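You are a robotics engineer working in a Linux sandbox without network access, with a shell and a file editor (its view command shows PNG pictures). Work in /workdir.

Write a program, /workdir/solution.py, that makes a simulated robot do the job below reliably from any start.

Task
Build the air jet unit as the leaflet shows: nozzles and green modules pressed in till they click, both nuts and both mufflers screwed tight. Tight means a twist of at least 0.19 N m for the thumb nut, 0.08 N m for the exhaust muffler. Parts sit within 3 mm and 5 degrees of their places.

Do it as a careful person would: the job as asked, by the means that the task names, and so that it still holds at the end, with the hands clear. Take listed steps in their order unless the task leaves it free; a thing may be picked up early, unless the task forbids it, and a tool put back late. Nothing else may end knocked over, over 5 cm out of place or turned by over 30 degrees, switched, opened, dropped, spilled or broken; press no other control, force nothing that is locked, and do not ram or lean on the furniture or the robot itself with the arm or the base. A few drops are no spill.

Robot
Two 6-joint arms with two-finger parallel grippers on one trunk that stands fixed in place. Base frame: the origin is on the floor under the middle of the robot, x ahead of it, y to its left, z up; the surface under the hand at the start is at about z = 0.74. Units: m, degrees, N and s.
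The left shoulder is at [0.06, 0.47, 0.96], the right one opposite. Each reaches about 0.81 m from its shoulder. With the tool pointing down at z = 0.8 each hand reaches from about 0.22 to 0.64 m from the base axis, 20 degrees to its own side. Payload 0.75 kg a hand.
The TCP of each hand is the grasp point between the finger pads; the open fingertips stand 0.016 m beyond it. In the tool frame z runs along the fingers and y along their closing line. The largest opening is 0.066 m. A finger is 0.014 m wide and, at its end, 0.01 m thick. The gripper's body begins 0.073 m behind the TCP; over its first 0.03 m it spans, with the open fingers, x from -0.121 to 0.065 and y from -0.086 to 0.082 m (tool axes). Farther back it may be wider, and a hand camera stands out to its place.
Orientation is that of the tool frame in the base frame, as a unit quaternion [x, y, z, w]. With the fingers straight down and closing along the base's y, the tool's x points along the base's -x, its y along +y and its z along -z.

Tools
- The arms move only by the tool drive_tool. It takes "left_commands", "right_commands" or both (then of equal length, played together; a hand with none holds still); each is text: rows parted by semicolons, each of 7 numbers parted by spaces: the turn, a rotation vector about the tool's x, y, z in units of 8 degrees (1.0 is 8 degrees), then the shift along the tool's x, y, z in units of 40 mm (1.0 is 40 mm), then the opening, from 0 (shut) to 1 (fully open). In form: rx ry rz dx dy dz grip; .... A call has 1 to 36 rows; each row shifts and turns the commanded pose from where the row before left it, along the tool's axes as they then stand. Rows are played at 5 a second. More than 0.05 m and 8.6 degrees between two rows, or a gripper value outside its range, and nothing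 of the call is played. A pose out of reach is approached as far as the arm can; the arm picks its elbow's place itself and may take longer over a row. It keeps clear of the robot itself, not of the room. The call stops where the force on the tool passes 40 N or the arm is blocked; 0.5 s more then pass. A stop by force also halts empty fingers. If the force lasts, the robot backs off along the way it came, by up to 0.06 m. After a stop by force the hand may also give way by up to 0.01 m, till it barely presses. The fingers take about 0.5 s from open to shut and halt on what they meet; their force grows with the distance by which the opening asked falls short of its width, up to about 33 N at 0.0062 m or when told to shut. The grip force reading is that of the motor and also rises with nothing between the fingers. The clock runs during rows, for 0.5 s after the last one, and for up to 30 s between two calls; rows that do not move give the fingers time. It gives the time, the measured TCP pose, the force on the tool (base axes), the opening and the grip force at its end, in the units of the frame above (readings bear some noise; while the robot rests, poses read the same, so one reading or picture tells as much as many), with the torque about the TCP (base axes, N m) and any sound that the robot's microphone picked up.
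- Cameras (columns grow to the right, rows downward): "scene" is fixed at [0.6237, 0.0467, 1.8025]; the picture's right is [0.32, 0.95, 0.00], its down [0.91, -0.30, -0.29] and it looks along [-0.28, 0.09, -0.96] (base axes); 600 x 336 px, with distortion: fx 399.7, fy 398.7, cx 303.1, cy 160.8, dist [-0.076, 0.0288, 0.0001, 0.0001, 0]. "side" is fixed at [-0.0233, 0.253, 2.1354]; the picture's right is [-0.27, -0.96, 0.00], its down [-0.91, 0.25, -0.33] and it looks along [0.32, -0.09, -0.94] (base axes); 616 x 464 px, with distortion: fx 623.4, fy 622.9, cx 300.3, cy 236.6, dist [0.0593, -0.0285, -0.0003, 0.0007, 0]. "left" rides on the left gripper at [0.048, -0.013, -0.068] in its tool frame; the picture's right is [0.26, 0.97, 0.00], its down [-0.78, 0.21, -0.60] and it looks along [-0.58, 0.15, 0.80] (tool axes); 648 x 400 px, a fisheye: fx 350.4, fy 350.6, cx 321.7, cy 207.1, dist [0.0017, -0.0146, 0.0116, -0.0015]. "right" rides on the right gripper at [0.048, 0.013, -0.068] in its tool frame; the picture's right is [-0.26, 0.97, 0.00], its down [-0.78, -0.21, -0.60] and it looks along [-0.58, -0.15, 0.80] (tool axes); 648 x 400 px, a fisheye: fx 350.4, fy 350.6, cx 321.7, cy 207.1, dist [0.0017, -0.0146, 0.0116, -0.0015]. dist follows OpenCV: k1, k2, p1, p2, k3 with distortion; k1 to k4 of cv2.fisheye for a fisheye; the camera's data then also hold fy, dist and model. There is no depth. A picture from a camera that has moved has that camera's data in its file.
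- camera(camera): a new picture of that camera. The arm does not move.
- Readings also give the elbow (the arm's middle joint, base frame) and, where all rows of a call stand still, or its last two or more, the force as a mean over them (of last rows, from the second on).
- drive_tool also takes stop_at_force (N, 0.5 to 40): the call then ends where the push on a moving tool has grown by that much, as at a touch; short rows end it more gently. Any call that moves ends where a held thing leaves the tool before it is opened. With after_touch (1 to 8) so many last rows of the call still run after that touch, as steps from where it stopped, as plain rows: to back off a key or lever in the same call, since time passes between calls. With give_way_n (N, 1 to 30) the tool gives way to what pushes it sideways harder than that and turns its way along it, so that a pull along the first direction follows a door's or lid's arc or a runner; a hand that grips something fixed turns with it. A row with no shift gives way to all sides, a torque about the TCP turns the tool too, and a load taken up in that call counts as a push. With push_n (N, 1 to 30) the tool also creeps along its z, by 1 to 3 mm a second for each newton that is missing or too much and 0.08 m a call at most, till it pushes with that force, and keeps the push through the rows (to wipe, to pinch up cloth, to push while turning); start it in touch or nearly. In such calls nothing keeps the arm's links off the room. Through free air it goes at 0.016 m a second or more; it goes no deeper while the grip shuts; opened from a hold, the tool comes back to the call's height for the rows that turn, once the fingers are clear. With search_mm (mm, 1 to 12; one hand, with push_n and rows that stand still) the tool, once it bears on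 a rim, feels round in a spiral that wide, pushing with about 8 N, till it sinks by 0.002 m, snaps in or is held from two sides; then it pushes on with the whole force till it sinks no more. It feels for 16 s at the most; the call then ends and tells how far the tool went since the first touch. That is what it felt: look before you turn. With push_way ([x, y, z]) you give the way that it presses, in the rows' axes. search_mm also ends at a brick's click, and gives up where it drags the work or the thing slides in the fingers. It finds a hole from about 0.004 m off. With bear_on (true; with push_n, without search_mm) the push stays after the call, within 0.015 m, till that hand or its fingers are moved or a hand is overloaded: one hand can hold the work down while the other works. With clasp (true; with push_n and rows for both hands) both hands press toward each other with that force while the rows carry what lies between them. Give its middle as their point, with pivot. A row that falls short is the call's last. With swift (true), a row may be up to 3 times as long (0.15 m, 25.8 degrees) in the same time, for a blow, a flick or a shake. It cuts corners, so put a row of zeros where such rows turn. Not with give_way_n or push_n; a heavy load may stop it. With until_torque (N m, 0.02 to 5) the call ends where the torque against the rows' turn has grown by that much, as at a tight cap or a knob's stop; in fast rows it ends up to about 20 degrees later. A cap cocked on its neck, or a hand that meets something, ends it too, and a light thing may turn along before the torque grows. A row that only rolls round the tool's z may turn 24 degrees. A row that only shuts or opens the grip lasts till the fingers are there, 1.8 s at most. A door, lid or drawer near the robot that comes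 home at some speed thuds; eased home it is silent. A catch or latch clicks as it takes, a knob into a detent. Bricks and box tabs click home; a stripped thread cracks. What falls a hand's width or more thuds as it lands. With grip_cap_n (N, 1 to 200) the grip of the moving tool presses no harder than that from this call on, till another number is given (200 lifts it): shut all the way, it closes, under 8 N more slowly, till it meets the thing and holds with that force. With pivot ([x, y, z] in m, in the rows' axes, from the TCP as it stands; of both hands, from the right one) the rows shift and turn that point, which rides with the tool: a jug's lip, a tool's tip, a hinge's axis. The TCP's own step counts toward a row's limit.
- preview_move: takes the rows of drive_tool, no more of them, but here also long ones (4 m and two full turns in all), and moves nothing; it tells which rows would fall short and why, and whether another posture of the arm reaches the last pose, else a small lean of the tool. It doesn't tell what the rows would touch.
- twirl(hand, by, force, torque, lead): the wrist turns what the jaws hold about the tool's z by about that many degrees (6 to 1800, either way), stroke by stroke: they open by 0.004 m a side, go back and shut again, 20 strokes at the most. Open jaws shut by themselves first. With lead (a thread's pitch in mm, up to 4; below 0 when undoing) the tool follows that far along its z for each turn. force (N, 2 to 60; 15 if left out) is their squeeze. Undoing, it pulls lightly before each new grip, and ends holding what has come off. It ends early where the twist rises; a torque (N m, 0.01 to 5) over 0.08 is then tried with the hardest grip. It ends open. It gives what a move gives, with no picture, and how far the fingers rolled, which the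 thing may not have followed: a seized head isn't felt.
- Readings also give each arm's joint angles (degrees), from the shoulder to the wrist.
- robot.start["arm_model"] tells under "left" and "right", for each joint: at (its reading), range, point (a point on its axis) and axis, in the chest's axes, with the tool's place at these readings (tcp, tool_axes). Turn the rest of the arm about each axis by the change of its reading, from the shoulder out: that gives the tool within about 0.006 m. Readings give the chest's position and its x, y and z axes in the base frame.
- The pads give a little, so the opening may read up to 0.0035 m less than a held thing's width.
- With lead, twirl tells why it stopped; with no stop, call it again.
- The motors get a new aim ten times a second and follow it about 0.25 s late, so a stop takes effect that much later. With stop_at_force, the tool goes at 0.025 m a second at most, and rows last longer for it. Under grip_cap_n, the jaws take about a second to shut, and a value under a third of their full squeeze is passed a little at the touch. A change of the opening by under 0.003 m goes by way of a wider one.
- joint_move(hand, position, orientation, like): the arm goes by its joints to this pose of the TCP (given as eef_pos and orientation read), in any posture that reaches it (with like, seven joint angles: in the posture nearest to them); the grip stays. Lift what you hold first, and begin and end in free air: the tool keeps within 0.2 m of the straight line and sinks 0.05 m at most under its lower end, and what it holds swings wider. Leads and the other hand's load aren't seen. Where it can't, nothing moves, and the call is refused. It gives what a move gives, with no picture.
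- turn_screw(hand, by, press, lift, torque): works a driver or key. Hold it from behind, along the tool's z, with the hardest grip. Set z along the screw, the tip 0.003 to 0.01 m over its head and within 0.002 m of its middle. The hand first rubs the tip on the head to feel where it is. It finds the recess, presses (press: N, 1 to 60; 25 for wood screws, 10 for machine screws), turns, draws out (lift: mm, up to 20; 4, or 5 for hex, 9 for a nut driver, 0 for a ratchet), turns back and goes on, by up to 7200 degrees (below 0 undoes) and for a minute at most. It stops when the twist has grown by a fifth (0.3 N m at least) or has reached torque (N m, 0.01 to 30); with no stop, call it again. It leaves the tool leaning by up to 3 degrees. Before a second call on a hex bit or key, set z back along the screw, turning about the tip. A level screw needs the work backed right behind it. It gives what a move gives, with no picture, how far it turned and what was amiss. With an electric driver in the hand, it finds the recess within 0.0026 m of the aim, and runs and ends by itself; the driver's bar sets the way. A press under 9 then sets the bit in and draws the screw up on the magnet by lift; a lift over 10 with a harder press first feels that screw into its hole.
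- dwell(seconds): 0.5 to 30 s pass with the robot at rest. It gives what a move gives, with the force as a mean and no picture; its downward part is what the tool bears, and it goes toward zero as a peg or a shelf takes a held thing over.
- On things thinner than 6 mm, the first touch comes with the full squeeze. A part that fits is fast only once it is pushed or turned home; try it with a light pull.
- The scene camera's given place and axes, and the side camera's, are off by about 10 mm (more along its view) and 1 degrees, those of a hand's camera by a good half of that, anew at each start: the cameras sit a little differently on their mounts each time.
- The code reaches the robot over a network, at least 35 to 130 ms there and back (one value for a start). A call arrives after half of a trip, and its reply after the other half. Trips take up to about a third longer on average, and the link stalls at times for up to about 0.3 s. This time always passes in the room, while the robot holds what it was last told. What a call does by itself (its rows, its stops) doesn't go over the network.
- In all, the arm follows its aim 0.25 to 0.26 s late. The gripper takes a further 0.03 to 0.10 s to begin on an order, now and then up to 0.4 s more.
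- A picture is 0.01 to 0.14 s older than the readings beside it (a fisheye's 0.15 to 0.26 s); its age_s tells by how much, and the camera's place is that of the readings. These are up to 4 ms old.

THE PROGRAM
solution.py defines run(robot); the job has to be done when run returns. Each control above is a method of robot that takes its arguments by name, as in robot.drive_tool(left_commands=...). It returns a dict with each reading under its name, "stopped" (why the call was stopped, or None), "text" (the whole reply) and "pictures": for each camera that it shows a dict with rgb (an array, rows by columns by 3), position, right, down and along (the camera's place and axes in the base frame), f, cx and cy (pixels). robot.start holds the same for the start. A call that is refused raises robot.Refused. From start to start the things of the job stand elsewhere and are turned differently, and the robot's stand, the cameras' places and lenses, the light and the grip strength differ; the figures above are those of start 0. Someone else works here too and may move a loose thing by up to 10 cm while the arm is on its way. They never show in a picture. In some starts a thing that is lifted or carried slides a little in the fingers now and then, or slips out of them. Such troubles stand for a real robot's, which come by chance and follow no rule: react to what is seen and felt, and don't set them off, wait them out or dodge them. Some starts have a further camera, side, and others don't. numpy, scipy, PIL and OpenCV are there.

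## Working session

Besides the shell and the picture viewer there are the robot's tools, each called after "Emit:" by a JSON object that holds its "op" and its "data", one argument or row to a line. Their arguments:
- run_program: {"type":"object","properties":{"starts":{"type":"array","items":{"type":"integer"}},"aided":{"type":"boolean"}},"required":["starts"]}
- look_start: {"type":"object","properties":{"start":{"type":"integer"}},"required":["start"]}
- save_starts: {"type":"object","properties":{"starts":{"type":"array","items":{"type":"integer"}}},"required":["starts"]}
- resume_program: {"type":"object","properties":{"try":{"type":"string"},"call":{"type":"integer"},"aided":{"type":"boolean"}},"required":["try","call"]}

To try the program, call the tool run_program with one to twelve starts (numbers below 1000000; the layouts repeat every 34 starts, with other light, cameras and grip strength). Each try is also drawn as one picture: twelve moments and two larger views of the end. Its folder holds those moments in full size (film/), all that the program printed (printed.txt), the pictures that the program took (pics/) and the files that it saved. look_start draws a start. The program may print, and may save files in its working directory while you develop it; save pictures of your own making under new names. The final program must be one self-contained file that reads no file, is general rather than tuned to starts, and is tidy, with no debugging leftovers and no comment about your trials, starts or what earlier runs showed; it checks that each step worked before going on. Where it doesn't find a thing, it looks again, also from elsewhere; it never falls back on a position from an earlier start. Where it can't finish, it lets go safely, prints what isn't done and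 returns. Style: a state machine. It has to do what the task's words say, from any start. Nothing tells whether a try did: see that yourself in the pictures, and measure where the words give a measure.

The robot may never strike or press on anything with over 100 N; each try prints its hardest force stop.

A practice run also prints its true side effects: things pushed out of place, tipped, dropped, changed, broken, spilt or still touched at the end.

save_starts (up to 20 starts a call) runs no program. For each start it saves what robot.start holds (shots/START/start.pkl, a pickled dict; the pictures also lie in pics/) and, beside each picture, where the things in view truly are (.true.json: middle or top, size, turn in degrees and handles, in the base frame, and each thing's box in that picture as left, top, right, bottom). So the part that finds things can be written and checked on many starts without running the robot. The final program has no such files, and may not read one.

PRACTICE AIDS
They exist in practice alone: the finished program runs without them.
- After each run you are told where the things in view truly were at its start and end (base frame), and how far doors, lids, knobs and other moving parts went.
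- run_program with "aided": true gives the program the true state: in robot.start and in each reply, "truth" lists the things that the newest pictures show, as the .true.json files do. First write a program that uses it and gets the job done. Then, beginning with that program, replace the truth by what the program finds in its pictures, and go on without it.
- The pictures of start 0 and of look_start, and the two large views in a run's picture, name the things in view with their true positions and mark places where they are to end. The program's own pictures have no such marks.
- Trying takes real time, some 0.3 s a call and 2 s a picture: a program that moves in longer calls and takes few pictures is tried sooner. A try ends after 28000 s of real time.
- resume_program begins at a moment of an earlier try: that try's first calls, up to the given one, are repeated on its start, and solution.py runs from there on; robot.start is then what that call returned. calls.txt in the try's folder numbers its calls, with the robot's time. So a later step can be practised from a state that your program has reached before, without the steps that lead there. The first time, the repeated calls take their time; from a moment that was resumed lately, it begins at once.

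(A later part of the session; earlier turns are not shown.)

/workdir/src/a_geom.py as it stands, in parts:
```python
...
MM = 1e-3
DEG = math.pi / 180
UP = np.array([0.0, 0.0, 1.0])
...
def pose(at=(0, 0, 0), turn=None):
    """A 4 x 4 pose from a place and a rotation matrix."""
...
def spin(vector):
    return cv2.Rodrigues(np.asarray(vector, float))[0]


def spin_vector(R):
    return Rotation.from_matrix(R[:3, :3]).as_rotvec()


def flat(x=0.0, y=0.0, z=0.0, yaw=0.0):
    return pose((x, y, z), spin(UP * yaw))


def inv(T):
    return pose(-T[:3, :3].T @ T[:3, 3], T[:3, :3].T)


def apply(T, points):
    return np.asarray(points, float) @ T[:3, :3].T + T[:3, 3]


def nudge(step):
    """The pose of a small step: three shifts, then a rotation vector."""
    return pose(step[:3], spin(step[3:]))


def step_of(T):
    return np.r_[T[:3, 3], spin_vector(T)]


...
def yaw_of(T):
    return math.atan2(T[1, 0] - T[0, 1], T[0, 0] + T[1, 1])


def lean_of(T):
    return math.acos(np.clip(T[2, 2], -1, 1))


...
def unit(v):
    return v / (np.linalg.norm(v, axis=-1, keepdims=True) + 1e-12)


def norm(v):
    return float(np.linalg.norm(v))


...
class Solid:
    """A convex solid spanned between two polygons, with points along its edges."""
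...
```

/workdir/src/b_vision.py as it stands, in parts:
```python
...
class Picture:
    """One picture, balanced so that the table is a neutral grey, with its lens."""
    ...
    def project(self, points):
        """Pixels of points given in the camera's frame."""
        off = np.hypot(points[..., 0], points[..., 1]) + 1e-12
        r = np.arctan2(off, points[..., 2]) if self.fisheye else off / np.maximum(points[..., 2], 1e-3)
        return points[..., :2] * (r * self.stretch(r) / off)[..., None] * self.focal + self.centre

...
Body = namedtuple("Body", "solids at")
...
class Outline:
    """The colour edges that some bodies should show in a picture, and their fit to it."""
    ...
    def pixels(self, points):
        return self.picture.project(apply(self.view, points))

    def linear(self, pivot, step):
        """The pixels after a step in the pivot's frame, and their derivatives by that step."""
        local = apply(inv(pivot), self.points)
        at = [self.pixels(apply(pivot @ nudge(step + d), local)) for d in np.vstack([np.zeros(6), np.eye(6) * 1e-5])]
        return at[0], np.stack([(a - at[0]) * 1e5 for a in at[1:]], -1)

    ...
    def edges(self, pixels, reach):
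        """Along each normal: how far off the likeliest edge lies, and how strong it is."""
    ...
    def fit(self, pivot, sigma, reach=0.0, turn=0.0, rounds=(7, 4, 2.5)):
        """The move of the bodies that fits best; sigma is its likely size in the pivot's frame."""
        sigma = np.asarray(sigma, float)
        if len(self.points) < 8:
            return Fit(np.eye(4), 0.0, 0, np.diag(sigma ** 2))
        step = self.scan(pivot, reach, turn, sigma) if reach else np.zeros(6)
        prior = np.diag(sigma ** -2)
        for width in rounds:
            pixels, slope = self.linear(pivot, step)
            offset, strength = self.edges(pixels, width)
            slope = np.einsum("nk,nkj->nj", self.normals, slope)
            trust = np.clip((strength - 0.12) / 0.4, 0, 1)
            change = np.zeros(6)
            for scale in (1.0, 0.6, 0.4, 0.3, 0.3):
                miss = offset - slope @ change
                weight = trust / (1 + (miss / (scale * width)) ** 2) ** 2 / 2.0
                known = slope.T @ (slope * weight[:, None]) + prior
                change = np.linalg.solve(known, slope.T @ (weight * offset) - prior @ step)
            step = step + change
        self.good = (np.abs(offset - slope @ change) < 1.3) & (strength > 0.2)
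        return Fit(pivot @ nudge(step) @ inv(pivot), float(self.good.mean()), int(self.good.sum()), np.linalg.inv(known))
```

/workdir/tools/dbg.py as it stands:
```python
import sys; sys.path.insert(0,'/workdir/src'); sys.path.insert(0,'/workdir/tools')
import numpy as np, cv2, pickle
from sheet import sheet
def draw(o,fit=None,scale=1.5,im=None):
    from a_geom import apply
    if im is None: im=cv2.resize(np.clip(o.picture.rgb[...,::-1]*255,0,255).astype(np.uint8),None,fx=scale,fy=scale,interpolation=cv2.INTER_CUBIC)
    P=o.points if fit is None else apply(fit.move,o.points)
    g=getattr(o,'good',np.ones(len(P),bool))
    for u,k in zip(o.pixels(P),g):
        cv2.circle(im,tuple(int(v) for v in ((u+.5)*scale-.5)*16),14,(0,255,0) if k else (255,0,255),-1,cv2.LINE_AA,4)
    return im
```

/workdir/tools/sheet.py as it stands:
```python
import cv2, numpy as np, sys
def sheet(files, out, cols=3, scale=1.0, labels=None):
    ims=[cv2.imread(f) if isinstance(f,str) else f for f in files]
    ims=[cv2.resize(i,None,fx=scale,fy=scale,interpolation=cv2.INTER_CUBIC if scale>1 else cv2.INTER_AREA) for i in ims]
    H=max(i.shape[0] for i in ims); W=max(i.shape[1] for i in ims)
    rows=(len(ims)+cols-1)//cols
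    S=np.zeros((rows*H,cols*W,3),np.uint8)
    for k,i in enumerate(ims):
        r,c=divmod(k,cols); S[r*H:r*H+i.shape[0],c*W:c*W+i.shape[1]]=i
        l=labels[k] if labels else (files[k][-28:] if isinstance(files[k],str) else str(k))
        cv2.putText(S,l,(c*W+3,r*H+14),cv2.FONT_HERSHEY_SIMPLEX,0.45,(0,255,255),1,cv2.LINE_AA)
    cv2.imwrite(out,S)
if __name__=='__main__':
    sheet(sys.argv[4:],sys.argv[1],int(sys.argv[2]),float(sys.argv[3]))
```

View /workdir/v/a.png

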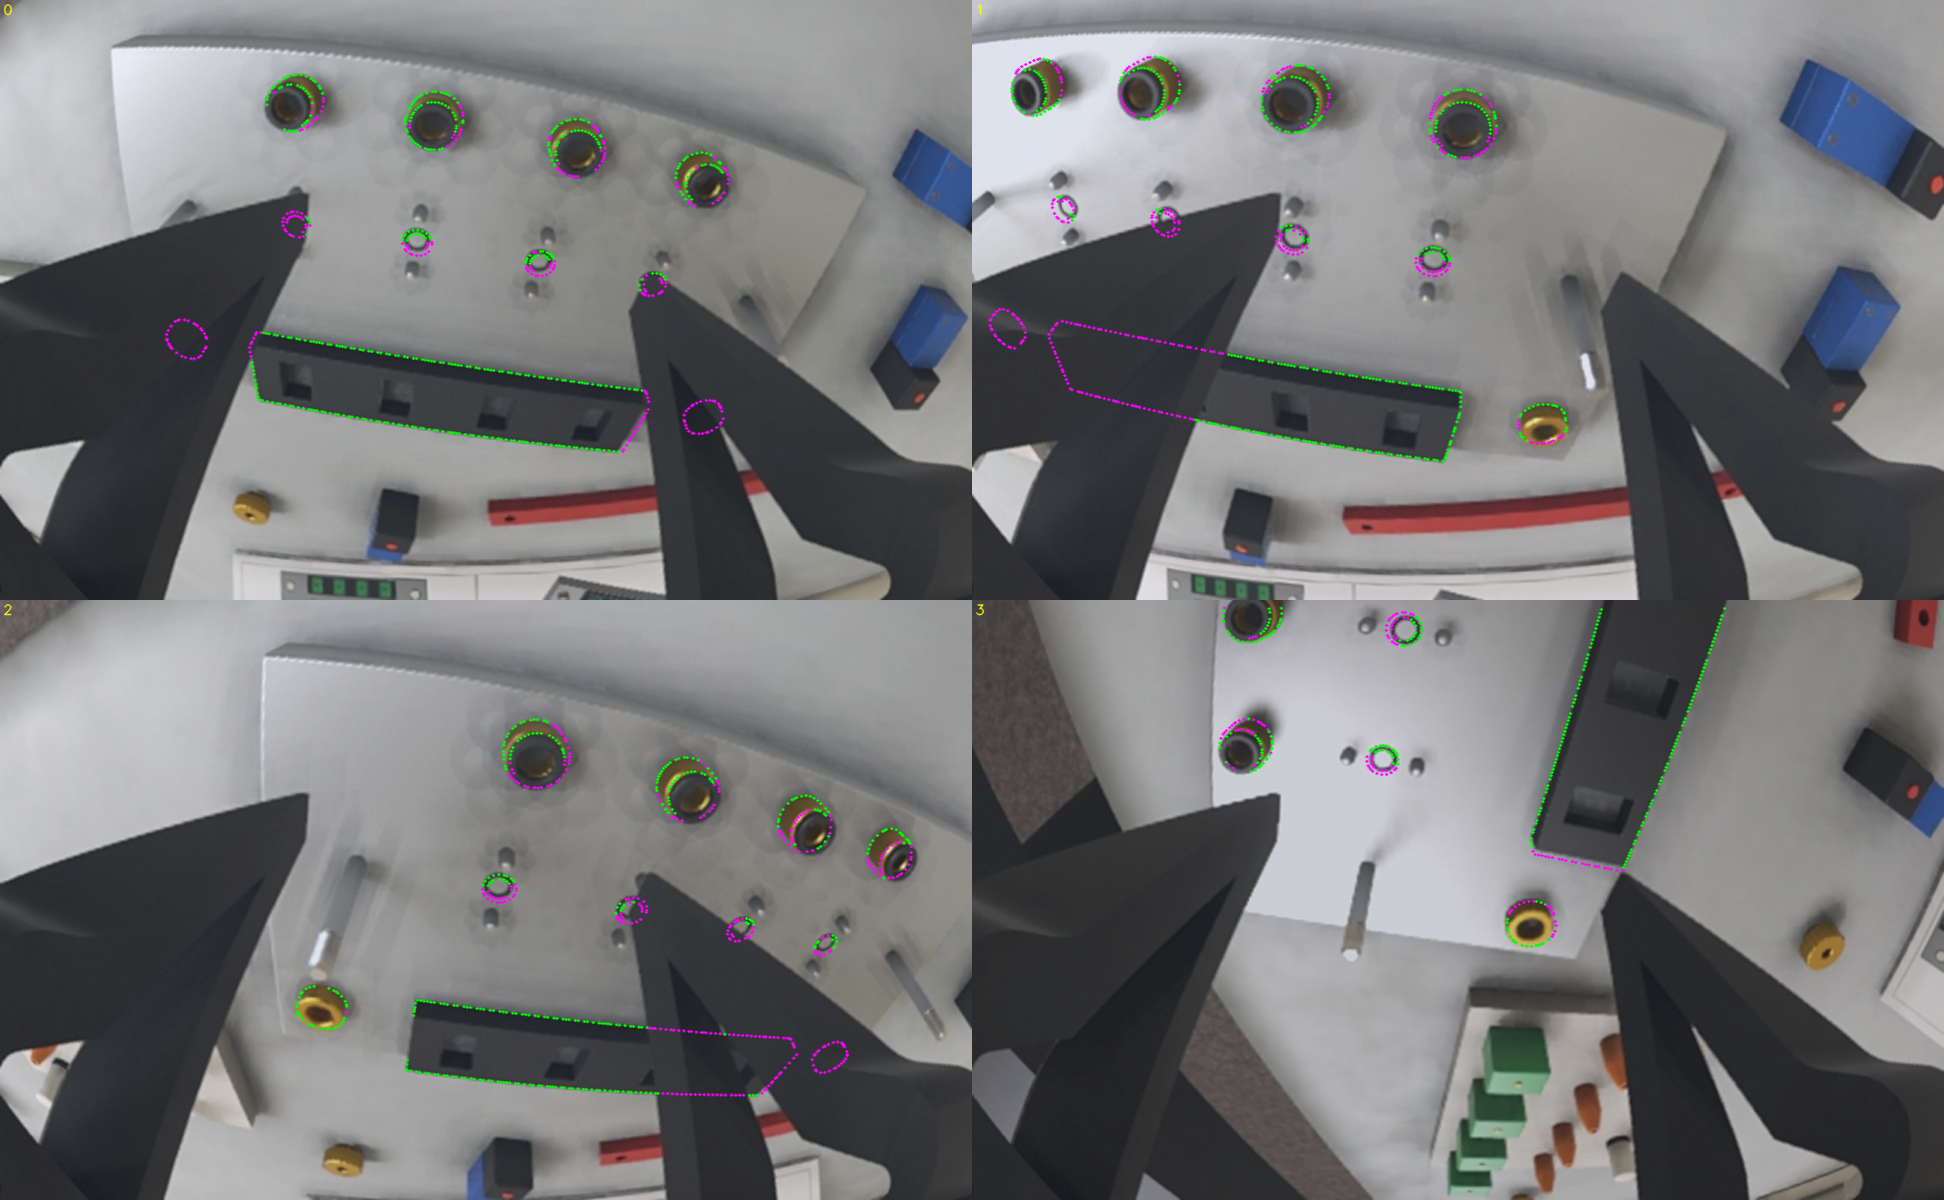

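```bash
cd /workdir; cat > tools/geofit.py <<'E'
"""Joint fit of shape parameters and one pose a view."""
from dbg import *
from b_vision import *
def bary(solids,P):
    A=[];B=[];off=0
    for s in solids:
        n=len(s.corners)//2
        for i in range(n):
            j=(i+1)%n
            for a,b in((i,j),(n+i,n+j),(i,n+i)): A.append(off+a);B.append(off+b)
        off+=2*n
    V=np.vstack([s.corners for s in solids]);A=np.array(A);B=np.array(B);D=V[B]-V[A];L=(D*D).sum(1)+1e-18
    t=np.clip((P@D.T-(V[A]*D).sum(1))/L,0,1)
    k=np.array([np.argmin(((V[A]+D*t[i][:,None]-P[i])**2).sum(1)) for i in range(len(P))])
    return A[k],B[k],t[np.arange(len(P)),k]
def geofit(build,g,free,views,iters=6,gsig=5.0,say=True,widths=(5,4,3,2.5,2.5,2.5,2.5,2.5,2.5)):
    """views: dicts pic, C (camera in the body's frame), C0 prior, sig, arg, others(C) ; build(g,arg) -> solids"""
    g=dict(g);g0=dict(g)
    for it in range(iters):
        cache={};H=np.eye(len(free))/gsig**2;b=-np.array([g[k]-g0[k] for k in free])/gsig**2;st=[];rms=[]
        for v in views:
            key=repr(v.get('arg'))
            if key not in cache:
                S=build(g,v.get('arg'));V=np.vstack([s.corners for s in S])
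                cache[key]=(S,[(np.vstack([s.corners for s in build({**g,k:g[k]+.01},v.get('arg'))])-V)/.01 for k in free])
            S,dV=cache[key]
            o=Outline(v['pic'],v['C'],[Body(S,np.eye(4))],v['others'](v['C']) if 'others' in v else ())
            if len(o.points)<20: st.append(None);continue
            A,B,t=bary(S,o.points);piv=v.get('pivot',np.eye(4))
            pix,J=o.linear(piv,np.zeros(6));w=widths[it];off,sg=o.edges(pix,w)
            Jp=np.einsum('nk,nkj->nj',o.normals,J)
            Jg=np.stack([((o.pixels(o.points+.01*(d[A]*(1-t[:,None])+d[B]*t[:,None]))-pix)*o.normals).sum(1)/.01 for d in dV],1)
            W=np.clip((sg-.12)/.4,0,1)/(1+(off/(.45*w))**2)**2
            x0=step_of(inv(piv)@v['C0']@inv(v['C'])@piv);Pr=np.diag(np.array(v['sig'],float)**-2)
            Hp=Jp.T@(Jp*W[:,None])+Pr;bp=Jp.T@(W*off)-Pr@x0;Hpg=Jp.T@(Jg*W[:,None]);Hi=np.linalg.inv(Hp)
            H+=Jg.T@(Jg*W[:,None])-Hpg.T@Hi@Hpg;b+=Jg.T@(W*off)-Hpg.T@Hi@bp;st.append((Hi,bp,Hpg,piv))
            o.good=(np.abs(off)<1.0)&(sg>.2);v['o']=o;v['score']=o.good.mean();rms.append((np.sqrt((W*off**2).sum()/W.sum()),o.good.mean()))
        d=np.linalg.solve(H,b)
        for k,x in zip(free,d): g[k]+=x
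        for v,s in zip(views,st):
            if s: v['C']=inv(s[3]@nudge(s[0]@(s[1]-s[2]@d))@inv(s[3]))@v['C']
        if say and it in(0,iters-1): print(it,np.round(np.mean(rms,0),3))
    sd=np.sqrt(np.diag(np.linalg.inv(H)))
    print(', '.join(f'{k}={g[k]:.2f}~{s:.2f}' for k,s in zip(free,sd)))
    return g
E
cat > /tmp/f1.py <<'E'
import sys,time; sys.path.insert(0,'tools')
from geofit import *
def mount(h):
    s=1 if h=='left' else -1
    along=unit(np.array([-.0477,.0126*s,.0682]));along=unit(np.array([-.5767,.153*s,.8025]));right=unit(np.array([.256*s,.9667,0]));right=unit(right-along*(right@along))
    return pose((.0477,-.0126*s,-.0681),np.c_[right,np.cross(along,right),along])
def build(g,w):
    out=[]
    for s in(-1,1):
        def ring(z,a,b,t,y=0): return np.array([[g['x0']+a,w/2+y,z],[g['x0']-a,w/2+y,z],[g['x0']-b,w/2+y+t,z],[g['x0']+b,w/2+y+t,z]])*[MM,s*MM,MM]
        out.append(Solid(ring(g['zt'],g['a0'],g['a0'],g['t0'],g['y0']),ring(-28,g['a1'],g['b1'],g['t1'],g['y1']),'finger'))
    return out
g=dict(x0=0,zt=16,a0=3.5,t0=.3,y0=0,a1=10,b1=10,t1=18,y1=0)
if __name__=='__main__':
    views=[]
    for s in range(34):
        st=pickle.load(open(f'shots/{s}/start.pkl','rb'))
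        for h in('left','right'):
            views.append(dict(pic=Picture(st['pictures'][h]),C=mount(h),C0=mount(h),sig=[.003]*3+[.007]*3,arg=66.,pivot=pose(mount(h)[:3,3])))
    from scipy.optimize import least_squares
    v=views[0]
    def res(x):
        G={**g,**dict(zip(['a0','a1','t1'],x[6:]))};G['b1']=G['a1'];S=build(G,66);V=inv(v['C']@nudge(x[:6]));P=lambda q:v['pic'].project(apply(V,q))
        r=[]
        for s,(n,f,up,lo) in zip(S,[((205,129),(204,160),(40,178),(112,390)),((432,182),(420,207),(570,292),(443,398))]):
            c=s.corners;r+=list(P(c[0])-n)+list(P(c[1])-f)
            for a,b,u in((3,7,up),(1,5,lo)):
                r.append(np.linalg.norm(P(c[a]+np.linspace(0,1.5,600)[:,None]*(c[b]-c[a]))-u,axis=1).min())
        return np.r_[r,x[:3]/.003,x[3:6]/.007]
    s=least_squares(res,np.r_[np.zeros(6),3.5,10,18],x_scale=[1e-3]*6+[1]*3,diff_step=None);print(np.round(s.x,4),np.round(s.fun,1))
    g.update(zip(['a0','a1','t1'],s.x[6:]));g['b1']=g['a1']
    S=build(g,66)
    for v in views:
        for it in range(3):
            o=Outline(v['pic'],v['C'],[Body(S,np.eye(4))]);f=o.fit(v['pivot'],[.004,.004,.004,.004,.004,.004],reach=.01*(it==0),rounds=(16,9,5));v['C']=inv(f.move)@v['C']
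    g=geofit(build,g,['zt','a0','t0','y0','a1','t1','y1','x0'],views,iters=8,gsig=3)
    print(np.round([v['score'] for v in views],2))
    E=np.array([step_of(inv(v['C0'])@v['C']) for v in views]);print(np.round(E.mean(0)*1e3,2),np.round(E.std(0)*1e3,2))
    sheet([draw(v['o'],scale=1) for v in views[:6]],'v/a.png',3,1)
E
python3 /tmp/f1.py
```

```text
[ 2.60000e-03  5.00000e-04 -3.00000e-04  5.60000e-03 -1.69000e-02
 -6.70000e-03  4.82230e+00  1.23940e+01  1.93343e+01] [ 0.3 -0.4 -1.5 -1.2  0.1  1.1 -0.3  0.2 -1.1  0.8  0.1  0.8  0.9  0.2
 -0.1  0.8 -2.4 -1. ]
0 [0.658 0.486]
7 [0.232 0.605]
zt=9.88~0.13, a0=4.63~0.03, t0=1.22~0.07, y0=-2.85~0.15, a1=16.15~0.07, t1=14.53~0.19, y1=-0.11~0.16, x0=7.69~0.42
[0.65 0.56 0.63 0.64 0.66 0.65 0.65 0.53 0.65 0.59 0.66 0.66 0.66 0.61
 0.69 0.54 0.66 0.64 0.66 0.68 0.67 0.68 0.46 0.41 0.64 0.6  0.7  0.65
 0.64 0.66 0.58 0.49 0.61 0.59 0.19 0.59 0.53 0.6  0.65 0.54 0.67 0.59
 0.64 0.6  0.67 0.59 0.64 0.64 0.59 0.64 0.65 0.34 0.65 0.59 0.65 0.48
 0.63 0.62 0.66 0.67 0.69 0.64 0.54 0.56 0.65 0.68 0.62 0.43]
[ 0.03 -0.54  1.77 -1.53  1.12  0.59] [3.64 2.72 6.04 5.19 8.74 6.83]
```

View /workdir/v/a.png

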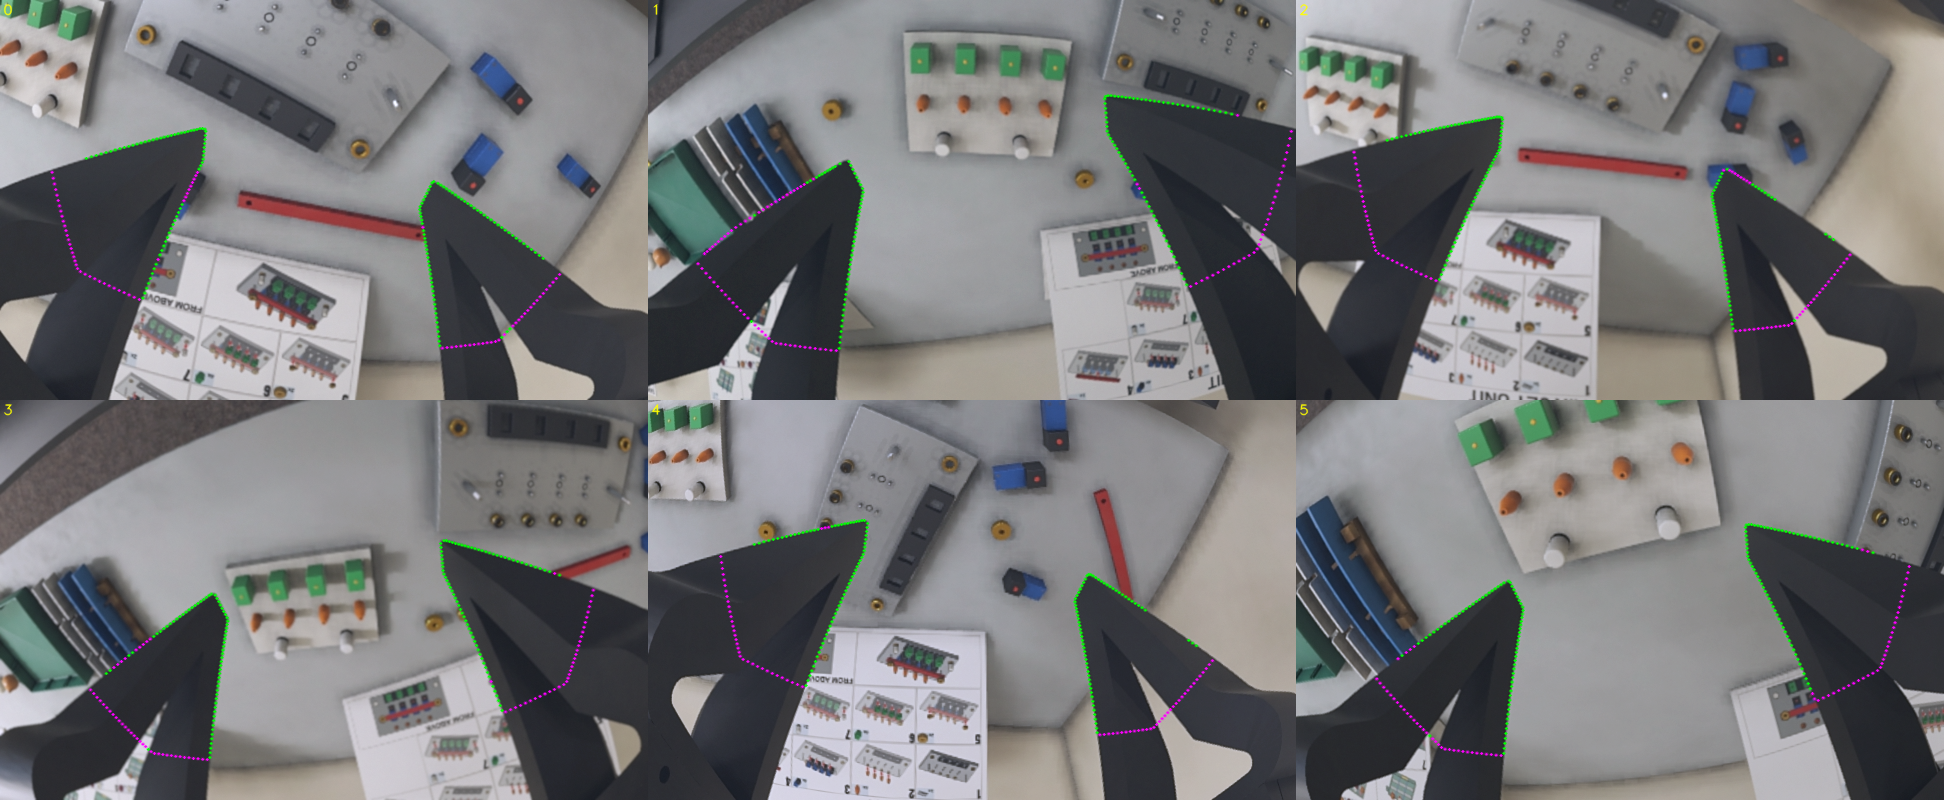

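```bash
cd /workdir; cat > src/c_kin.py <<'E'
from b_vision import *


# ------------------------------------------------------------- kinematics

SIDES = {"left": 1, "right": -1}
UPPER_ARM = np.array([0.0595, 0.0, 0.3])
FOREARM, WRIST_TO_TCP = 0.3, 0.1997
STRETCH = norm(UPPER_ARM) + FOREARM
TOOL_DOWN = np.diag([-1.0, 1.0, -1.0])
FLANGE = np.array([[0.0, 0.0, 1.0], [0.0, 1.0, 0.0], [-1.0, 0.0, 0.0]])


def about(axis, angle):
    return spin(np.eye(3)[axis] * angle)


def forward(shoulder, q):
    """The tool's pose for six joint angles, each counted right-handed along the arm."""
    R = about(2, q[0]) @ about(1, q[1])
    elbow = shoulder + R @ UPPER_ARM
    R = R @ about(1, q[2])
    wrist = elbow + R[:, 0] * FOREARM
    R = R @ about(0, q[3]) @ about(1, q[4]) @ about(0, q[5]) @ FLANGE
    return pose(wrist + R[:, 2] * WRIST_TO_TCP, R)


def inverse(shoulder, T):
    """The elbow-up joint angles for a tool pose, and the shoulder's distance from the wrist."""
    wrist = T[:3, 3] - T[:3, 2] * WRIST_TO_TCP - shoulder
    span, upper = norm(wrist), norm(UPPER_ARM)
    lift = math.acos(np.clip((upper ** 2 + span ** 2 - FOREARM ** 2) / (2 * upper * span), -1, 1))
    bend = math.acos(np.clip((span ** 2 - upper ** 2 - FOREARM ** 2) / (2 * upper * FOREARM), -1, 1))
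    crank = math.atan2(UPPER_ARM[2], UPPER_ARM[0])
    q0 = math.atan2(wrist[1], wrist[0])
    q1 = crank - lift - math.atan2(wrist[2], math.hypot(*wrist[:2]))
    q2 = bend - crank
    W = (about(2, q0) @ about(1, q1 + q2)).T @ T[:3, :3] @ FLANGE.T
    q = [q0, q1, q2, math.atan2(W[1, 0], -W[2, 0]), math.acos(np.clip(W[0, 0], -1, 1)), math.atan2(W[0, 1], W[0, 2])]
    return np.array(q), span


def lean_and_roll(shoulder, T):
    """A tool's attitude in the arm's plane: its lean from straight down, and its roll."""
    out = T[:3, 3] - shoulder
    R = about(2, -math.atan2(out[1], out[0])) @ T[:3, :3] @ TOOL_DOWN
    lean = unit(np.cross(UP, R[:, 2])) * lean_of(R)
    return np.r_[lean[:2], yaw_of(spin(-lean) @ R)]


def glide(shoulder, a, b, share):
    """A pose on the straight way from a to b that turns the wrist clear of its end stop."""
    at = a[:3, 3] + (b[:3, 3] - a[:3, 3]) * share
    x, y, roll = lean_and_roll(shoulder, a) * (1 - share) + lean_and_roll(shoulder, b) * share
    out = at - shoulder
    return pose(at, about(2, math.atan2(out[1], out[0])) @ spin([x, y, 0]) @ about(2, roll) @ TOOL_DOWN)


def row(step, grip):
    return " ".join("%.5f" % v for v in [*step[3:] / (8 * DEG), *step[:3] / 0.04, grip])
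E
cat > probe.py <<'E'
import sys; sys.path.insert(0,'/workdir/src')
from c_kin import *
import pickle
def down(p,yaw, pitch=0.0):
    return pose(p,about(2,yaw*DEG)@TOOL_DOWN@about(1,pitch*DEG))
class P:
    def __init__(s, robot):
        s.r = robot; s.last = robot.start; s.log = []
        s.sh={h:np.array([.06,.47*k,.96]) for h,k in SIDES.items()}
        s.cmd = {h: s.pose(h) for h in SIDES}; s.grip = {'left': 1.0, 'right': 1.0}
    def pose(s, h): return pose(s.last[h + '_eef_pos'], Rotation.from_quat(s.last[h + '_orientation']).as_matrix())
    def go(s, h, T, grip=None, step=0.03, hold=0, say=False, tag='', **kw):
        if grip is not None: s.grip[h] = grip
        grip = s.grip[h];A=s.cmd[h];sh=s.sh[h]
        q,span=inverse(sh,T)
        if span>.6 or abs(q[5])>168*DEG or q[4]<8*DEG: print('skip',h,np.round(q/DEG),span);return False
        n=1
        while True:
            W=[A]+[glide(sh,A,T,(k+1)/n) for k in range(n)];S=[step_of(inv(a)@b) for a,b in zip(W,W[1:])]
            if max(max(norm(x[:3])/step,norm(x[3:])/(8*DEG)) for x in S)<=1:break
            n+=1
        rows=[row(x,grip) for x in S]+[row(np.zeros(6),grip)]*hold
        for k in range(0,len(rows),36): s.last = s.r.drive_tool(**{h + '_commands': ';'.join(rows[k:k+36])}, **kw)
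        s.cmd[h] = T; Tm = s.pose(h)
        s.log.append(dict(kind='go', tag=tag, hand=h, cmd=T, rep=s.last))
        if say or s.extra(): print('go', h, np.round(T[:3,3], 4), 'err mm', np.round((Tm-T)[:3,3] * 1000, 1), s.last[h + '_contact_force'], s.last[h+'_width'], s.last['stopped'], 't', s.last['t'],s.extra())
        if s.last['stopped']: s.cmd[h] = Tm
        return True
    def extra(s):
        return ' | '.join(l for l in s.last['text'].split('\n') if not l.startswith(('left_', 'right_', 'chest', 't:', 'left joints', 'right joints')))
    def pic(s, c, tag=''):
        r = s.r.camera(camera=c); s.log.append(dict(kind='pic', tag=tag, hand=c, rep=r, last=s.last)); return r
    def save(s): pickle.dump((s.r.start,s.log), open('log.pkl', 'wb'))
E
python3 - <<'E'
import sys; sys.path.insert(0,'/workdir')
from probe import *
st=pickle.load(open('/workdir/shots/0/start.pkl','rb'))
class R: start=st
p=P(R)
for h in SIDES:
    q,sp=inverse(p.sh[h],p.pose(h));print(np.round(q/DEG,1),st[h+'_joint angles'],np.abs(forward(p.sh[h],q)-p.pose(h)).max(),np.abs(glide(p.sh[h],p.pose(h),p.pose(h),.5)-p.pose(h)).max())
E
cat > solution.py <<'E'
import sys; sys.path.insert(0, '/workdir')
from probe import *
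def run(robot):
    s = P(robot); rng = np.random.default_rng(0)
    tr=robot.start['truth'];get=lambda n:[t for t in tr if t['name']==n]
    m=get('valve manifold')[0];M=flat(*m['centre'][:2],0,m['yaw']*DEG)
    nz=get('air nozzle');c=np.mean([t['centre'] for t in nz],0);ty=nz[0]['yaw']-180;Tr=flat(c[0],c[1],0,ty*DEG)
    s.go('right',down([.36,-.35,.98],0))
    s.go('left',down([.42,.55,.9],0))
    for g in (1, .7, .4, .15):
        s.go('left',down([.42,.55,.86],0), grip=g, hold=4); s.pic('left', 'fing')
    s.go('left',down([.42,.55,.9],0),grip=1)
    for k in range(22):
        p=apply(M,[rng.uniform(-.11,.11),rng.uniform(-.06,.06),rng.uniform(.83,.89)])
        az=math.degrees(math.atan2(p[1]-.47,p[0]-.06))
        T=down(p,az+rng.uniform(-130,130)) if k%3 else down(p,az+rng.uniform(-15,15),rng.uniform(-25,-10))
        if s.go('left',T,hold=1): s.pic('left','man')
    c0=apply(M,[0,0,.84]);s.go('left',down(c0,-20),hold=1)
    for k in range(30):
        amp = [.012, .005, .002][k % 3]
        p = s.cmd['left'][:3,3]; p = p + rng.normal(0, amp, 3) + .2 * (c0 - p)
        s.go('left', down(p,-20)@nudge(np.r_[0,0,0,rng.normal(0,amp*100*DEG,3)]), tag='fric',hold=k%2*2);s.pic('left', 'fric')
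    s.go('left',down([.4,.5,.95],0))
    for g in (1, .7, .4, .15):
        s.go('right',down([c[0]+.05,c[1]-.13,.86],0), grip=g, hold=4); s.pic('right', 'fing')
    s.go('right',down([c[0],c[1]-.1,.88],0),grip=1)
    for k in range(16):
        p=apply(Tr,[rng.uniform(-.07,.03),rng.uniform(-.07,.07),rng.uniform(.82,.87)])
        az=math.degrees(math.atan2(p[1]+.47,p[0]-.06))
        T=down(p,az+rng.uniform(-130,130)) if k%3 else down(p+[0,0,.01],az+rng.uniform(-15,15),rng.uniform(-25,-10))
        if s.go('right',T,hold=1): s.pic('right','tray')
    s.save()
E
```

```text
[-40.8   9.2  -0.2   0.   82.3 -40.6] [40.8, 9.1, 0.0, 89.9, 0.0, 82.2, 40.5] 5.551115123125783e-16 7.585355954464745e-13
[ 60.3  14.3 -20.8  -0.1  97.9  60.1] [60.2, 14.2, 0.0, 69.2, 0.1, 97.9, 60.0] 2.220446049250313e-16 8.980594046192891e-13
```

Emit:
{"op": "run_program", "data": {
  "starts": [0,7,9,13],
  "aided": true
}}

```text
start 0: the program ran to its end; ended at 172 s after 158 calls; force stops 0; side effects: none; picture: runs/005_start0/film.png
truly, at the start (base frame, m): valve manifold middle [0.369, 0.171, 0.773], turned 68.0 degrees; solenoid valve middle [0.433, 0.552, 0.756], turned 164.0 degrees; solenoid valve middle [0.358, 0.386, 0.756], turned 155.0 degrees; solenoid valve middle [0.551, 0.079, 0.756], turned -119.0 degrees; solenoid valve middle [0.452, 0.396, 0.756], turned 72.0 degrees; clamp bar middle [0.56, 0.26, 0.745], turned 87.0 degrees; driver module middle [0.354, -0.036, 0.764], turned -109.0 degrees; air nozzle middle [0.406, -0.054, 0.763], turned 161.0 degrees; driver module middle [0.339, -0.08, 0.764], turned -109.0 degrees; air nozzle middle [0.391, -0.098, 0.763], turned 161.0 degrees; driver module middle [0.325, -0.124, 0.764], turned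 -109.0 degrees; air nozzle middle [0.377, -0.141, 0.763], turned 161.0 degrees; driver module middle [0.31, -0.167, 0.764], turned -109.0 degrees; air nozzle middle [0.362, -0.185, 0.763], turned 161.0 degrees; thumb nut middle [0.529, -0.017, 0.748], turned -170.0 degrees; exhaust muffler middle [0.446, -0.092, 0.765], turned 161.0 degrees
truly, at the end (base frame, m): valve manifold middle [0.369, 0.171, 0.773], turned 68.0 degrees; solenoid valve middle [0.433, 0.552, 0.756], turned 164.0 degrees; solenoid valve middle [0.358, 0.386, 0.756], turned 155.0 degrees; solenoid valve middle [0.551, 0.079, 0.756], turned -119.0 degrees; solenoid valve middle [0.452, 0.396, 0.756], turned 72.0 degrees; clamp bar middle [0.56, 0.26, 0.745], turned 87.0 degrees; driver module middle [0.354, -0.036, 0.764], turned -109.0 degrees; air nozzle middle [0.406, -0.054, 0.763], turned 161.0 degrees; driver module middle [0.339, -0.08, 0.764], turned -109.0 degrees; air nozzle middle [0.391, -0.098, 0.763], turned 161.0 degrees; driver module middle [0.325, -0.124, 0.764], turned -109.0 degrees; air nozzle middle [0.377, -0.141, 0.763], turned 161.0 degrees; driver module middle [0.31, -0.167, 0.764], turned -109.0 degrees; air nozzle middle [0.362, -0.185, 0.763], turned 161.0 degrees; thumb nut middle [0.529, -0.017, 0.748], turned -170.0 degrees; exhaust muffler middle [0.446, -0.092, 0.765], turned 161.0 degrees

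start 7: the program ran to its end; ended at 172 s after 158 calls; force stops 0; side effects: none; picture: runs/005_start7/film.png
truly, at the start (base frame, m): valve manifold middle [0.353, 0.172, 0.773], turned 93.0 degrees; solenoid valve middle [0.272, 0.366, 0.756], turned 91.0 degrees; solenoid valve middle [0.406, 0.429, 0.756], turned -90.0 degrees; solenoid valve middle [0.529, 0.256, 0.756], turned -53.0 degrees; solenoid valve middle [0.275, 0.479, 0.756], turned 60.0 degrees; clamp bar middle [0.549, 0.084, 0.745], turned 107.0 degrees; driver module middle [0.314, -0.041, 0.764], turned -90.0 degrees; air nozzle middle [0.369, -0.041, 0.763], turned 180.0 degrees; driver module middle [0.314, -0.087, 0.764], turned -90.0 degrees; air nozzle middle [0.369, -0.087, 0.763], turned 180.0 degrees; driver module middle [0.314, -0.133, 0.764], turned -90.0 degrees; air nozzle middle [0.369, -0.133, 0.763], turned 180.0 degrees; driver module middle [0.314, -0.179, 0.764], turned -90.0 degrees; air nozzle middle [0.369, -0.179, 0.763], turned 180.0 degrees; thumb nut middle [0.251, -0.046, 0.748], turned -146.0 degrees; exhaust muffler middle [0.419, -0.064, 0.765], turned 180.0 degrees
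truly, at the end (base frame, m): valve manifold middle [0.353, 0.172, 0.773], turned 93.0 degrees; solenoid valve middle [0.272, 0.366, 0.756], turned 91.0 degrees; solenoid valve middle [0.406, 0.429, 0.756], turned -90.0 degrees; solenoid valve middle [0.529, 0.256, 0.756], turned -53.0 degrees; solenoid valve middle [0.275, 0.479, 0.756], turned 60.0 degrees; clamp bar middle [0.549, 0.084, 0.745], turned 107.0 degrees; driver module middle [0.314, -0.041, 0.764], turned -90.0 degrees; air nozzle middle [0.369, -0.041, 0.763], turned 180.0 degrees; driver module middle [0.314, -0.087, 0.764], turned -90.0 degrees; air nozzle middle [0.369, -0.087, 0.763], turned 180.0 degrees; driver module middle [0.314, -0.133, 0.764], turned -90.0 degrees; air nozzle middle [0.369, -0.133, 0.763], turned 180.0 degrees; driver module middle [0.314, -0.179, 0.764], turned -90.0 degrees; air nozzle middle [0.369, -0.179, 0.763], turned 180.0 degrees; thumb nut middle [0.251, -0.046, 0.748], turned -146.0 degrees; exhaust muffler middle [0.419, -0.064, 0.765], turned 180.0 degrees

start 9: the program ran to its end; ended at 175 s after 158 calls; force stops 0; side effects: none; picture: runs/005_start9/film.png
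truly, at the start (base frame, m): valve manifold middle [0.358, 0.156, 0.773], turned -94.0 degrees; solenoid valve middle [0.347, 0.356, 0.756], turned -167.0 degrees; solenoid valve middle [0.526, 0.491, 0.756], turned 47.0 degrees; solenoid valve middle [0.423, 0.466, 0.756], turned -45.0 degrees; solenoid valve middle [0.548, 0.164, 0.756], turned -1.0 degrees; clamp bar middle [0.501, 0.218, 0.745], turned -88.0 degrees; driver module middle [0.35, -0.057, 0.764], turned -113.0 degrees; air nozzle middle [0.4, -0.078, 0.763], turned 157.0 degrees; driver module middle [0.332, -0.099, 0.764], turned -113.0 degrees; air nozzle middle [0.383, -0.12, 0.763], turned 157.0 degrees; driver module middle [0.314, -0.142, 0.764], turned -113.0 degrees; air nozzle middle [0.365, -0.163, 0.763], turned 157.0 degrees; driver module middle [0.297, -0.184, 0.764], turned -113.0 degrees; air nozzle middle [0.347, -0.205, 0.763], turned 157.0 degrees; thumb nut middle [0.528, 0.064, 0.748], turned 163.0 degrees; exhaust muffler middle [0.438, -0.118, 0.765], turned 157.0 degrees
truly, at the end (base frame, m): valve manifold middle [0.358, 0.156, 0.773], turned -94.0 degrees; solenoid valve middle [0.347, 0.356, 0.756], turned -167.0 degrees; solenoid valve middle [0.526, 0.491, 0.756], turned 47.0 degrees; solenoid valve middle [0.423, 0.466, 0.756], turned -45.0 degrees; solenoid valve middle [0.548, 0.164, 0.756], turned -1.0 degrees; clamp bar middle [0.501, 0.218, 0.745], turned -88.0 degrees; driver module middle [0.35, -0.057, 0.764], turned -113.0 degrees; air nozzle middle [0.4, -0.078, 0.763], turned 157.0 degrees; driver module middle [0.332, -0.099, 0.764], turned -113.0 degrees; air nozzle middle [0.383, -0.12, 0.763], turned 157.0 degrees; driver module middle [0.314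, -0.142, 0.764], turned -113.0 degrees; air nozzle middle [0.365, -0.163, 0.763], turned 157.0 degrees; driver module middle [0.297, -0.184, 0.764], turned -113.0 degrees; air nozzle middle [0.347, -0.205, 0.763], turned 157.0 degrees; thumb nut middle [0.528, 0.064, 0.748], turned 163.0 degrees; exhaust muffler middle [0.438, -0.118, 0.765], turned 157.0 degrees

start 13: the program ran to its end; ended at 170 s after 158 calls; force stops 0; side effects: none; picture: runs/005_start13/film.png
truly, at the start (base frame, m): valve manifold middle [0.331, 0.143, 0.773], turned -94.0 degrees; solenoid valve middle [0.346, 0.366, 0.756], turned 79.0 degrees; solenoid valve middle [0.267, 0.481, 0.756], turned -86.0 degrees; solenoid valve middle [0.256, 0.391, 0.756], turned 37.0 degrees; solenoid valve middle [0.468, 0.052, 0.756], turned -69.0 degrees; clamp bar middle [0.5, 0.298, 0.745], turned 111.0 degrees; driver module middle [0.32, -0.092, 0.764], turned -80.0 degrees; air nozzle middle [0.374, -0.083, 0.763], turned -170.0 degrees; driver module middle [0.328, -0.138, 0.764], turned -80.0 degrees; air nozzle middle [0.382, -0.128, 0.763], turned -170.0 degrees; driver module middle [0.335, -0.183, 0.764], turned -80.0 degrees; air nozzle middle [0.39, -0.174, 0.763], turned -170.0 degrees; driver module middle [0.343, -0.228, 0.764], turned -80.0 degrees; air nozzle middle [0.397, -0.219, 0.763], turned -170.0 degrees; thumb nut middle [0.565, -0.099, 0.748], turned 148.0 degrees; exhaust muffler middle [0.427, -0.097, 0.765], turned -170.0 degrees
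truly, at the end (base frame, m): valve manifold middle [0.331, 0.143, 0.773], turned -94.0 degrees; solenoid valve middle [0.346, 0.366, 0.756], turned 79.0 degrees; solenoid valve middle [0.267, 0.481, 0.756], turned -86.0 degrees; solenoid valve middle [0.256, 0.391, 0.756], turned 37.0 degrees; solenoid valve middle [0.468, 0.052, 0.756], turned -69.0 degrees; clamp bar middle [0.5, 0.298, 0.745], turned 111.0 degrees; driver module middle [0.32, -0.092, 0.764], turned -80.0 degrees; air nozzle middle [0.374, -0.083, 0.763], turned -170.0 degrees; driver module middle [0.328, -0.138, 0.764], turned -80.0 degrees; air nozzle middle [0.382, -0.128, 0.763], turned -170.0 degrees; driver module middle [0.335, -0.183, 0.764], turned -80.0 degrees; air nozzle middle [0.39, -0.174, 0.763], turned -170.0 degrees; driver module middle [0.343, -0.228, 0.764], turned -80.0 degrees; air nozzle middle [0.397, -0.219, 0.763], turned -170.0 degrees; thumb nut middle [0.565, -0.099, 0.748], turned 148.0 degrees; exhaust muffler middle [0.427, -0.097, 0.765], turned -170.0 degrees
```

```bash
ls /workdir/runs
```

```text
003_start0
004_start0
005_start0
005_start13
005_start7
005_start9
```

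```bash
cd /workdir; python3 - <<'E'
import re
s=open('tools/geofit.py').read()
old=s[s.index("        for v in views:\n            key"):s.index("        d=np.linalg.solve(H,b)")]
new='''        for v in views:
            piv=v.get('pivot',np.eye(4));acc=[];v['os']=[];w=widths[min(it,len(widths)-1)]
            for pic,arg in v.get('many',[(v.get('pic'),v.get('arg'))]):
                key=repr(arg)
                if key not in cache:
                    S=build(g,arg);V=np.vstack([s.corners for s in S])
                    cache[key]=(S,[(np.vstack([s.corners for s in build({**g,k:g[k]+.01},arg)])-V)/.01 for k in free])
                S,dV=cache[key]
                o=Outline(pic,v['C'],[Body(S,np.eye(4))],v['others'](v['C']) if 'others' in v else ())
                if len(o.points)<20: continue
                A,B,t=bary(S,o.points)
                pix,J=o.linear(piv,np.zeros(6));off,sg=o.edges(pix,w)
                Jp=np.einsum('nk,nkj->nj',o.normals,J)
                Jg=np.stack([((o.pixels(o.points+.01*(d[A]*(1-t[:,None])+d[B]*t[:,None]))-pix)*o.normals).sum(1)/.01 for d in dV],1)
                o.good=(np.abs(off)<1.0)&(sg>.2);v['o']=o;v['os'].append(o);acc.append((Jp,Jg,off,sg,o.good))
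            if not acc: st.append(None);continue
            Jp,Jg,off,sg,good=(np.concatenate(a) for a in zip(*acc))
            W=np.clip((sg-.12)/.4,0,1)/(1+(off/(.45*w))**2)**2
            x0=step_of(inv(piv)@v['C0']@inv(v['C'])@piv);Pr=np.diag(np.array(v['sig'],float)**-2)
            Hp=Jp.T@(Jp*W[:,None])+Pr;bp=Jp.T@(W*off)-Pr@x0;Hpg=Jp.T@(Jg*W[:,None]);Hi=np.linalg.inv(Hp)
            H+=Jg.T@(Jg*W[:,None])-Hpg.T@Hi@Hpg;b+=Jg.T@(W*off)-Hpg.T@Hi@bp;st.append((Hi,bp,Hpg,piv))
            v['score']=good.mean();rms.append((np.sqrt((W*off**2).sum()/(W.sum()+1e-9)),good.mean()))
'''
open('tools/geofit.py','w').write(s.replace(old,new))
E
cat > /tmp/f2.py <<'E'
import sys,time,glob; sys.path.insert(0,'tools');sys.path.insert(0,'/tmp')
from f1 import *
def build(g,w):
    out=[]
    for s in(-1,1):
        def ring(z,a,b,t,y=0,x=0): return np.array([[x+a,w/2+y,z],[x-a,w/2+y,z],[x-b,w/2+y+t,z],[x+b,w/2+y+t,z]])*[MM,s*MM,MM]
        A=ring(g['zt'],g['a0'],g['a0'],g['t0'],g['y0'],g['x0']);B=ring(-20,g['a1'],g['a1']+g['db'],g['t1'],g['y1'],g['x0'])
        S=Solid(A,B,'finger');k=S.faces.max(1)!=5;S.points,S.ways,S.faces=S.points[k],S.ways[k],S.faces[k];out.append(S)
    return out
g=dict(x0=0,zt=16,a0=4.8,t0=1.2,y0=0,a1=11,db=0,t1=15.5,y1=0)
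views=[]
for d in sorted(glob.glob('runs/005_*')):
    st,L=pickle.load(open(d+'/log.pkl','rb'))
    for h in('left','right'):
        many=[(Picture(e['rep']['pictures'][h]),e['last'][h+'_width']*1e3) for e in L if e['kind']=='pic' and e['tag']=='fing' and e['hand']==h]
        v=dict(many=many,C=mount(h),C0=mount(h),sig=[.004]*3+[.007]*3,pivot=pose(mount(h)[:3,3]));views.append(v)
        for it in range(4):
            o=Outline(many[0][0],v['C'],[Body(build(g,many[0][1]),np.eye(4))]);f=o.fit(v['pivot'],[.004,.004,.004,.004,.004,.004],reach=.012*(it==0),rounds=(20,12,6));v['C']=inv(f.move)@v['C']
print([m[1] for m in many])
g=geofit(build,g,['a0','t0','y0','a1','t1','y1'],views,iters=14,gsig=5,widths=(14,12,10,8,6,5,4,3,3,2.5))
print(np.round([v['score'] for v in views],2))
E=np.array([np.r_[(v['C']-v['C0'])[:3,3],spin_vector(v['C']@inv(v['C0']))] for v in views]);print(np.round(E*1e3,1),np.round(E.mean(0)*1e3,2),np.round(E.std(0)*1e3,2))
g=geofit(build,g,['a0','t0','y0','a1','t1','y1','db'],views,iters=6,gsig=5,widths=(2.5,))
sheet([draw(o,scale=1)[60:330,100:560] for v in views[:2] for o in v['os']],'v/a.png',4,1)
E
python3 /tmp/f2.py
```

```text
[66.0, 46.1, 26.0, 10.0]
0 [1.807 0.452]
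13 [0.321 0.943]
a0=5.21~0.03, t0=1.62~0.06, y0=0.20~0.02, a1=14.18~0.04, t1=13.53~0.10, y1=2.96~0.03
[0.96 0.93 0.94 0.91 0.97 0.95 0.92 0.97]
[[  3.9   0.8   0.6   2.5 -33.    4.1]
 [ -6.6  -5.2   7.7 -12.7 -45.1   1.3]
 [ -2.3   4.9  -0.3   8.6 -30.3  -2.4]
 [  5.    4.3  -0.1  -9.2 -30.  -10.3]
 [  3.8   4.9   2.    9.3 -34.8  -2.9]
 [ -4.9  -5.7   2.2  -1.6 -41.9   3.9]
 [  8.1 -10.4  -9.3   9.2 -22.6   6.1]
 [  4.7  -0.8   3.   -6.8 -30.6  -0.5]] [  1.46  -0.91   0.72  -0.11 -33.55  -0.09] [4.97 5.35 4.47 8.26 6.68 4.9 ]
0 [0.322 0.942]
5 [0.253 0.959]
a0=5.04~0.03, t0=1.66~0.06, y0=0.02~0.02, a1=16.73~0.07, t1=14.08~0.14, y1=3.37~0.03, db=-4.02~0.11
```

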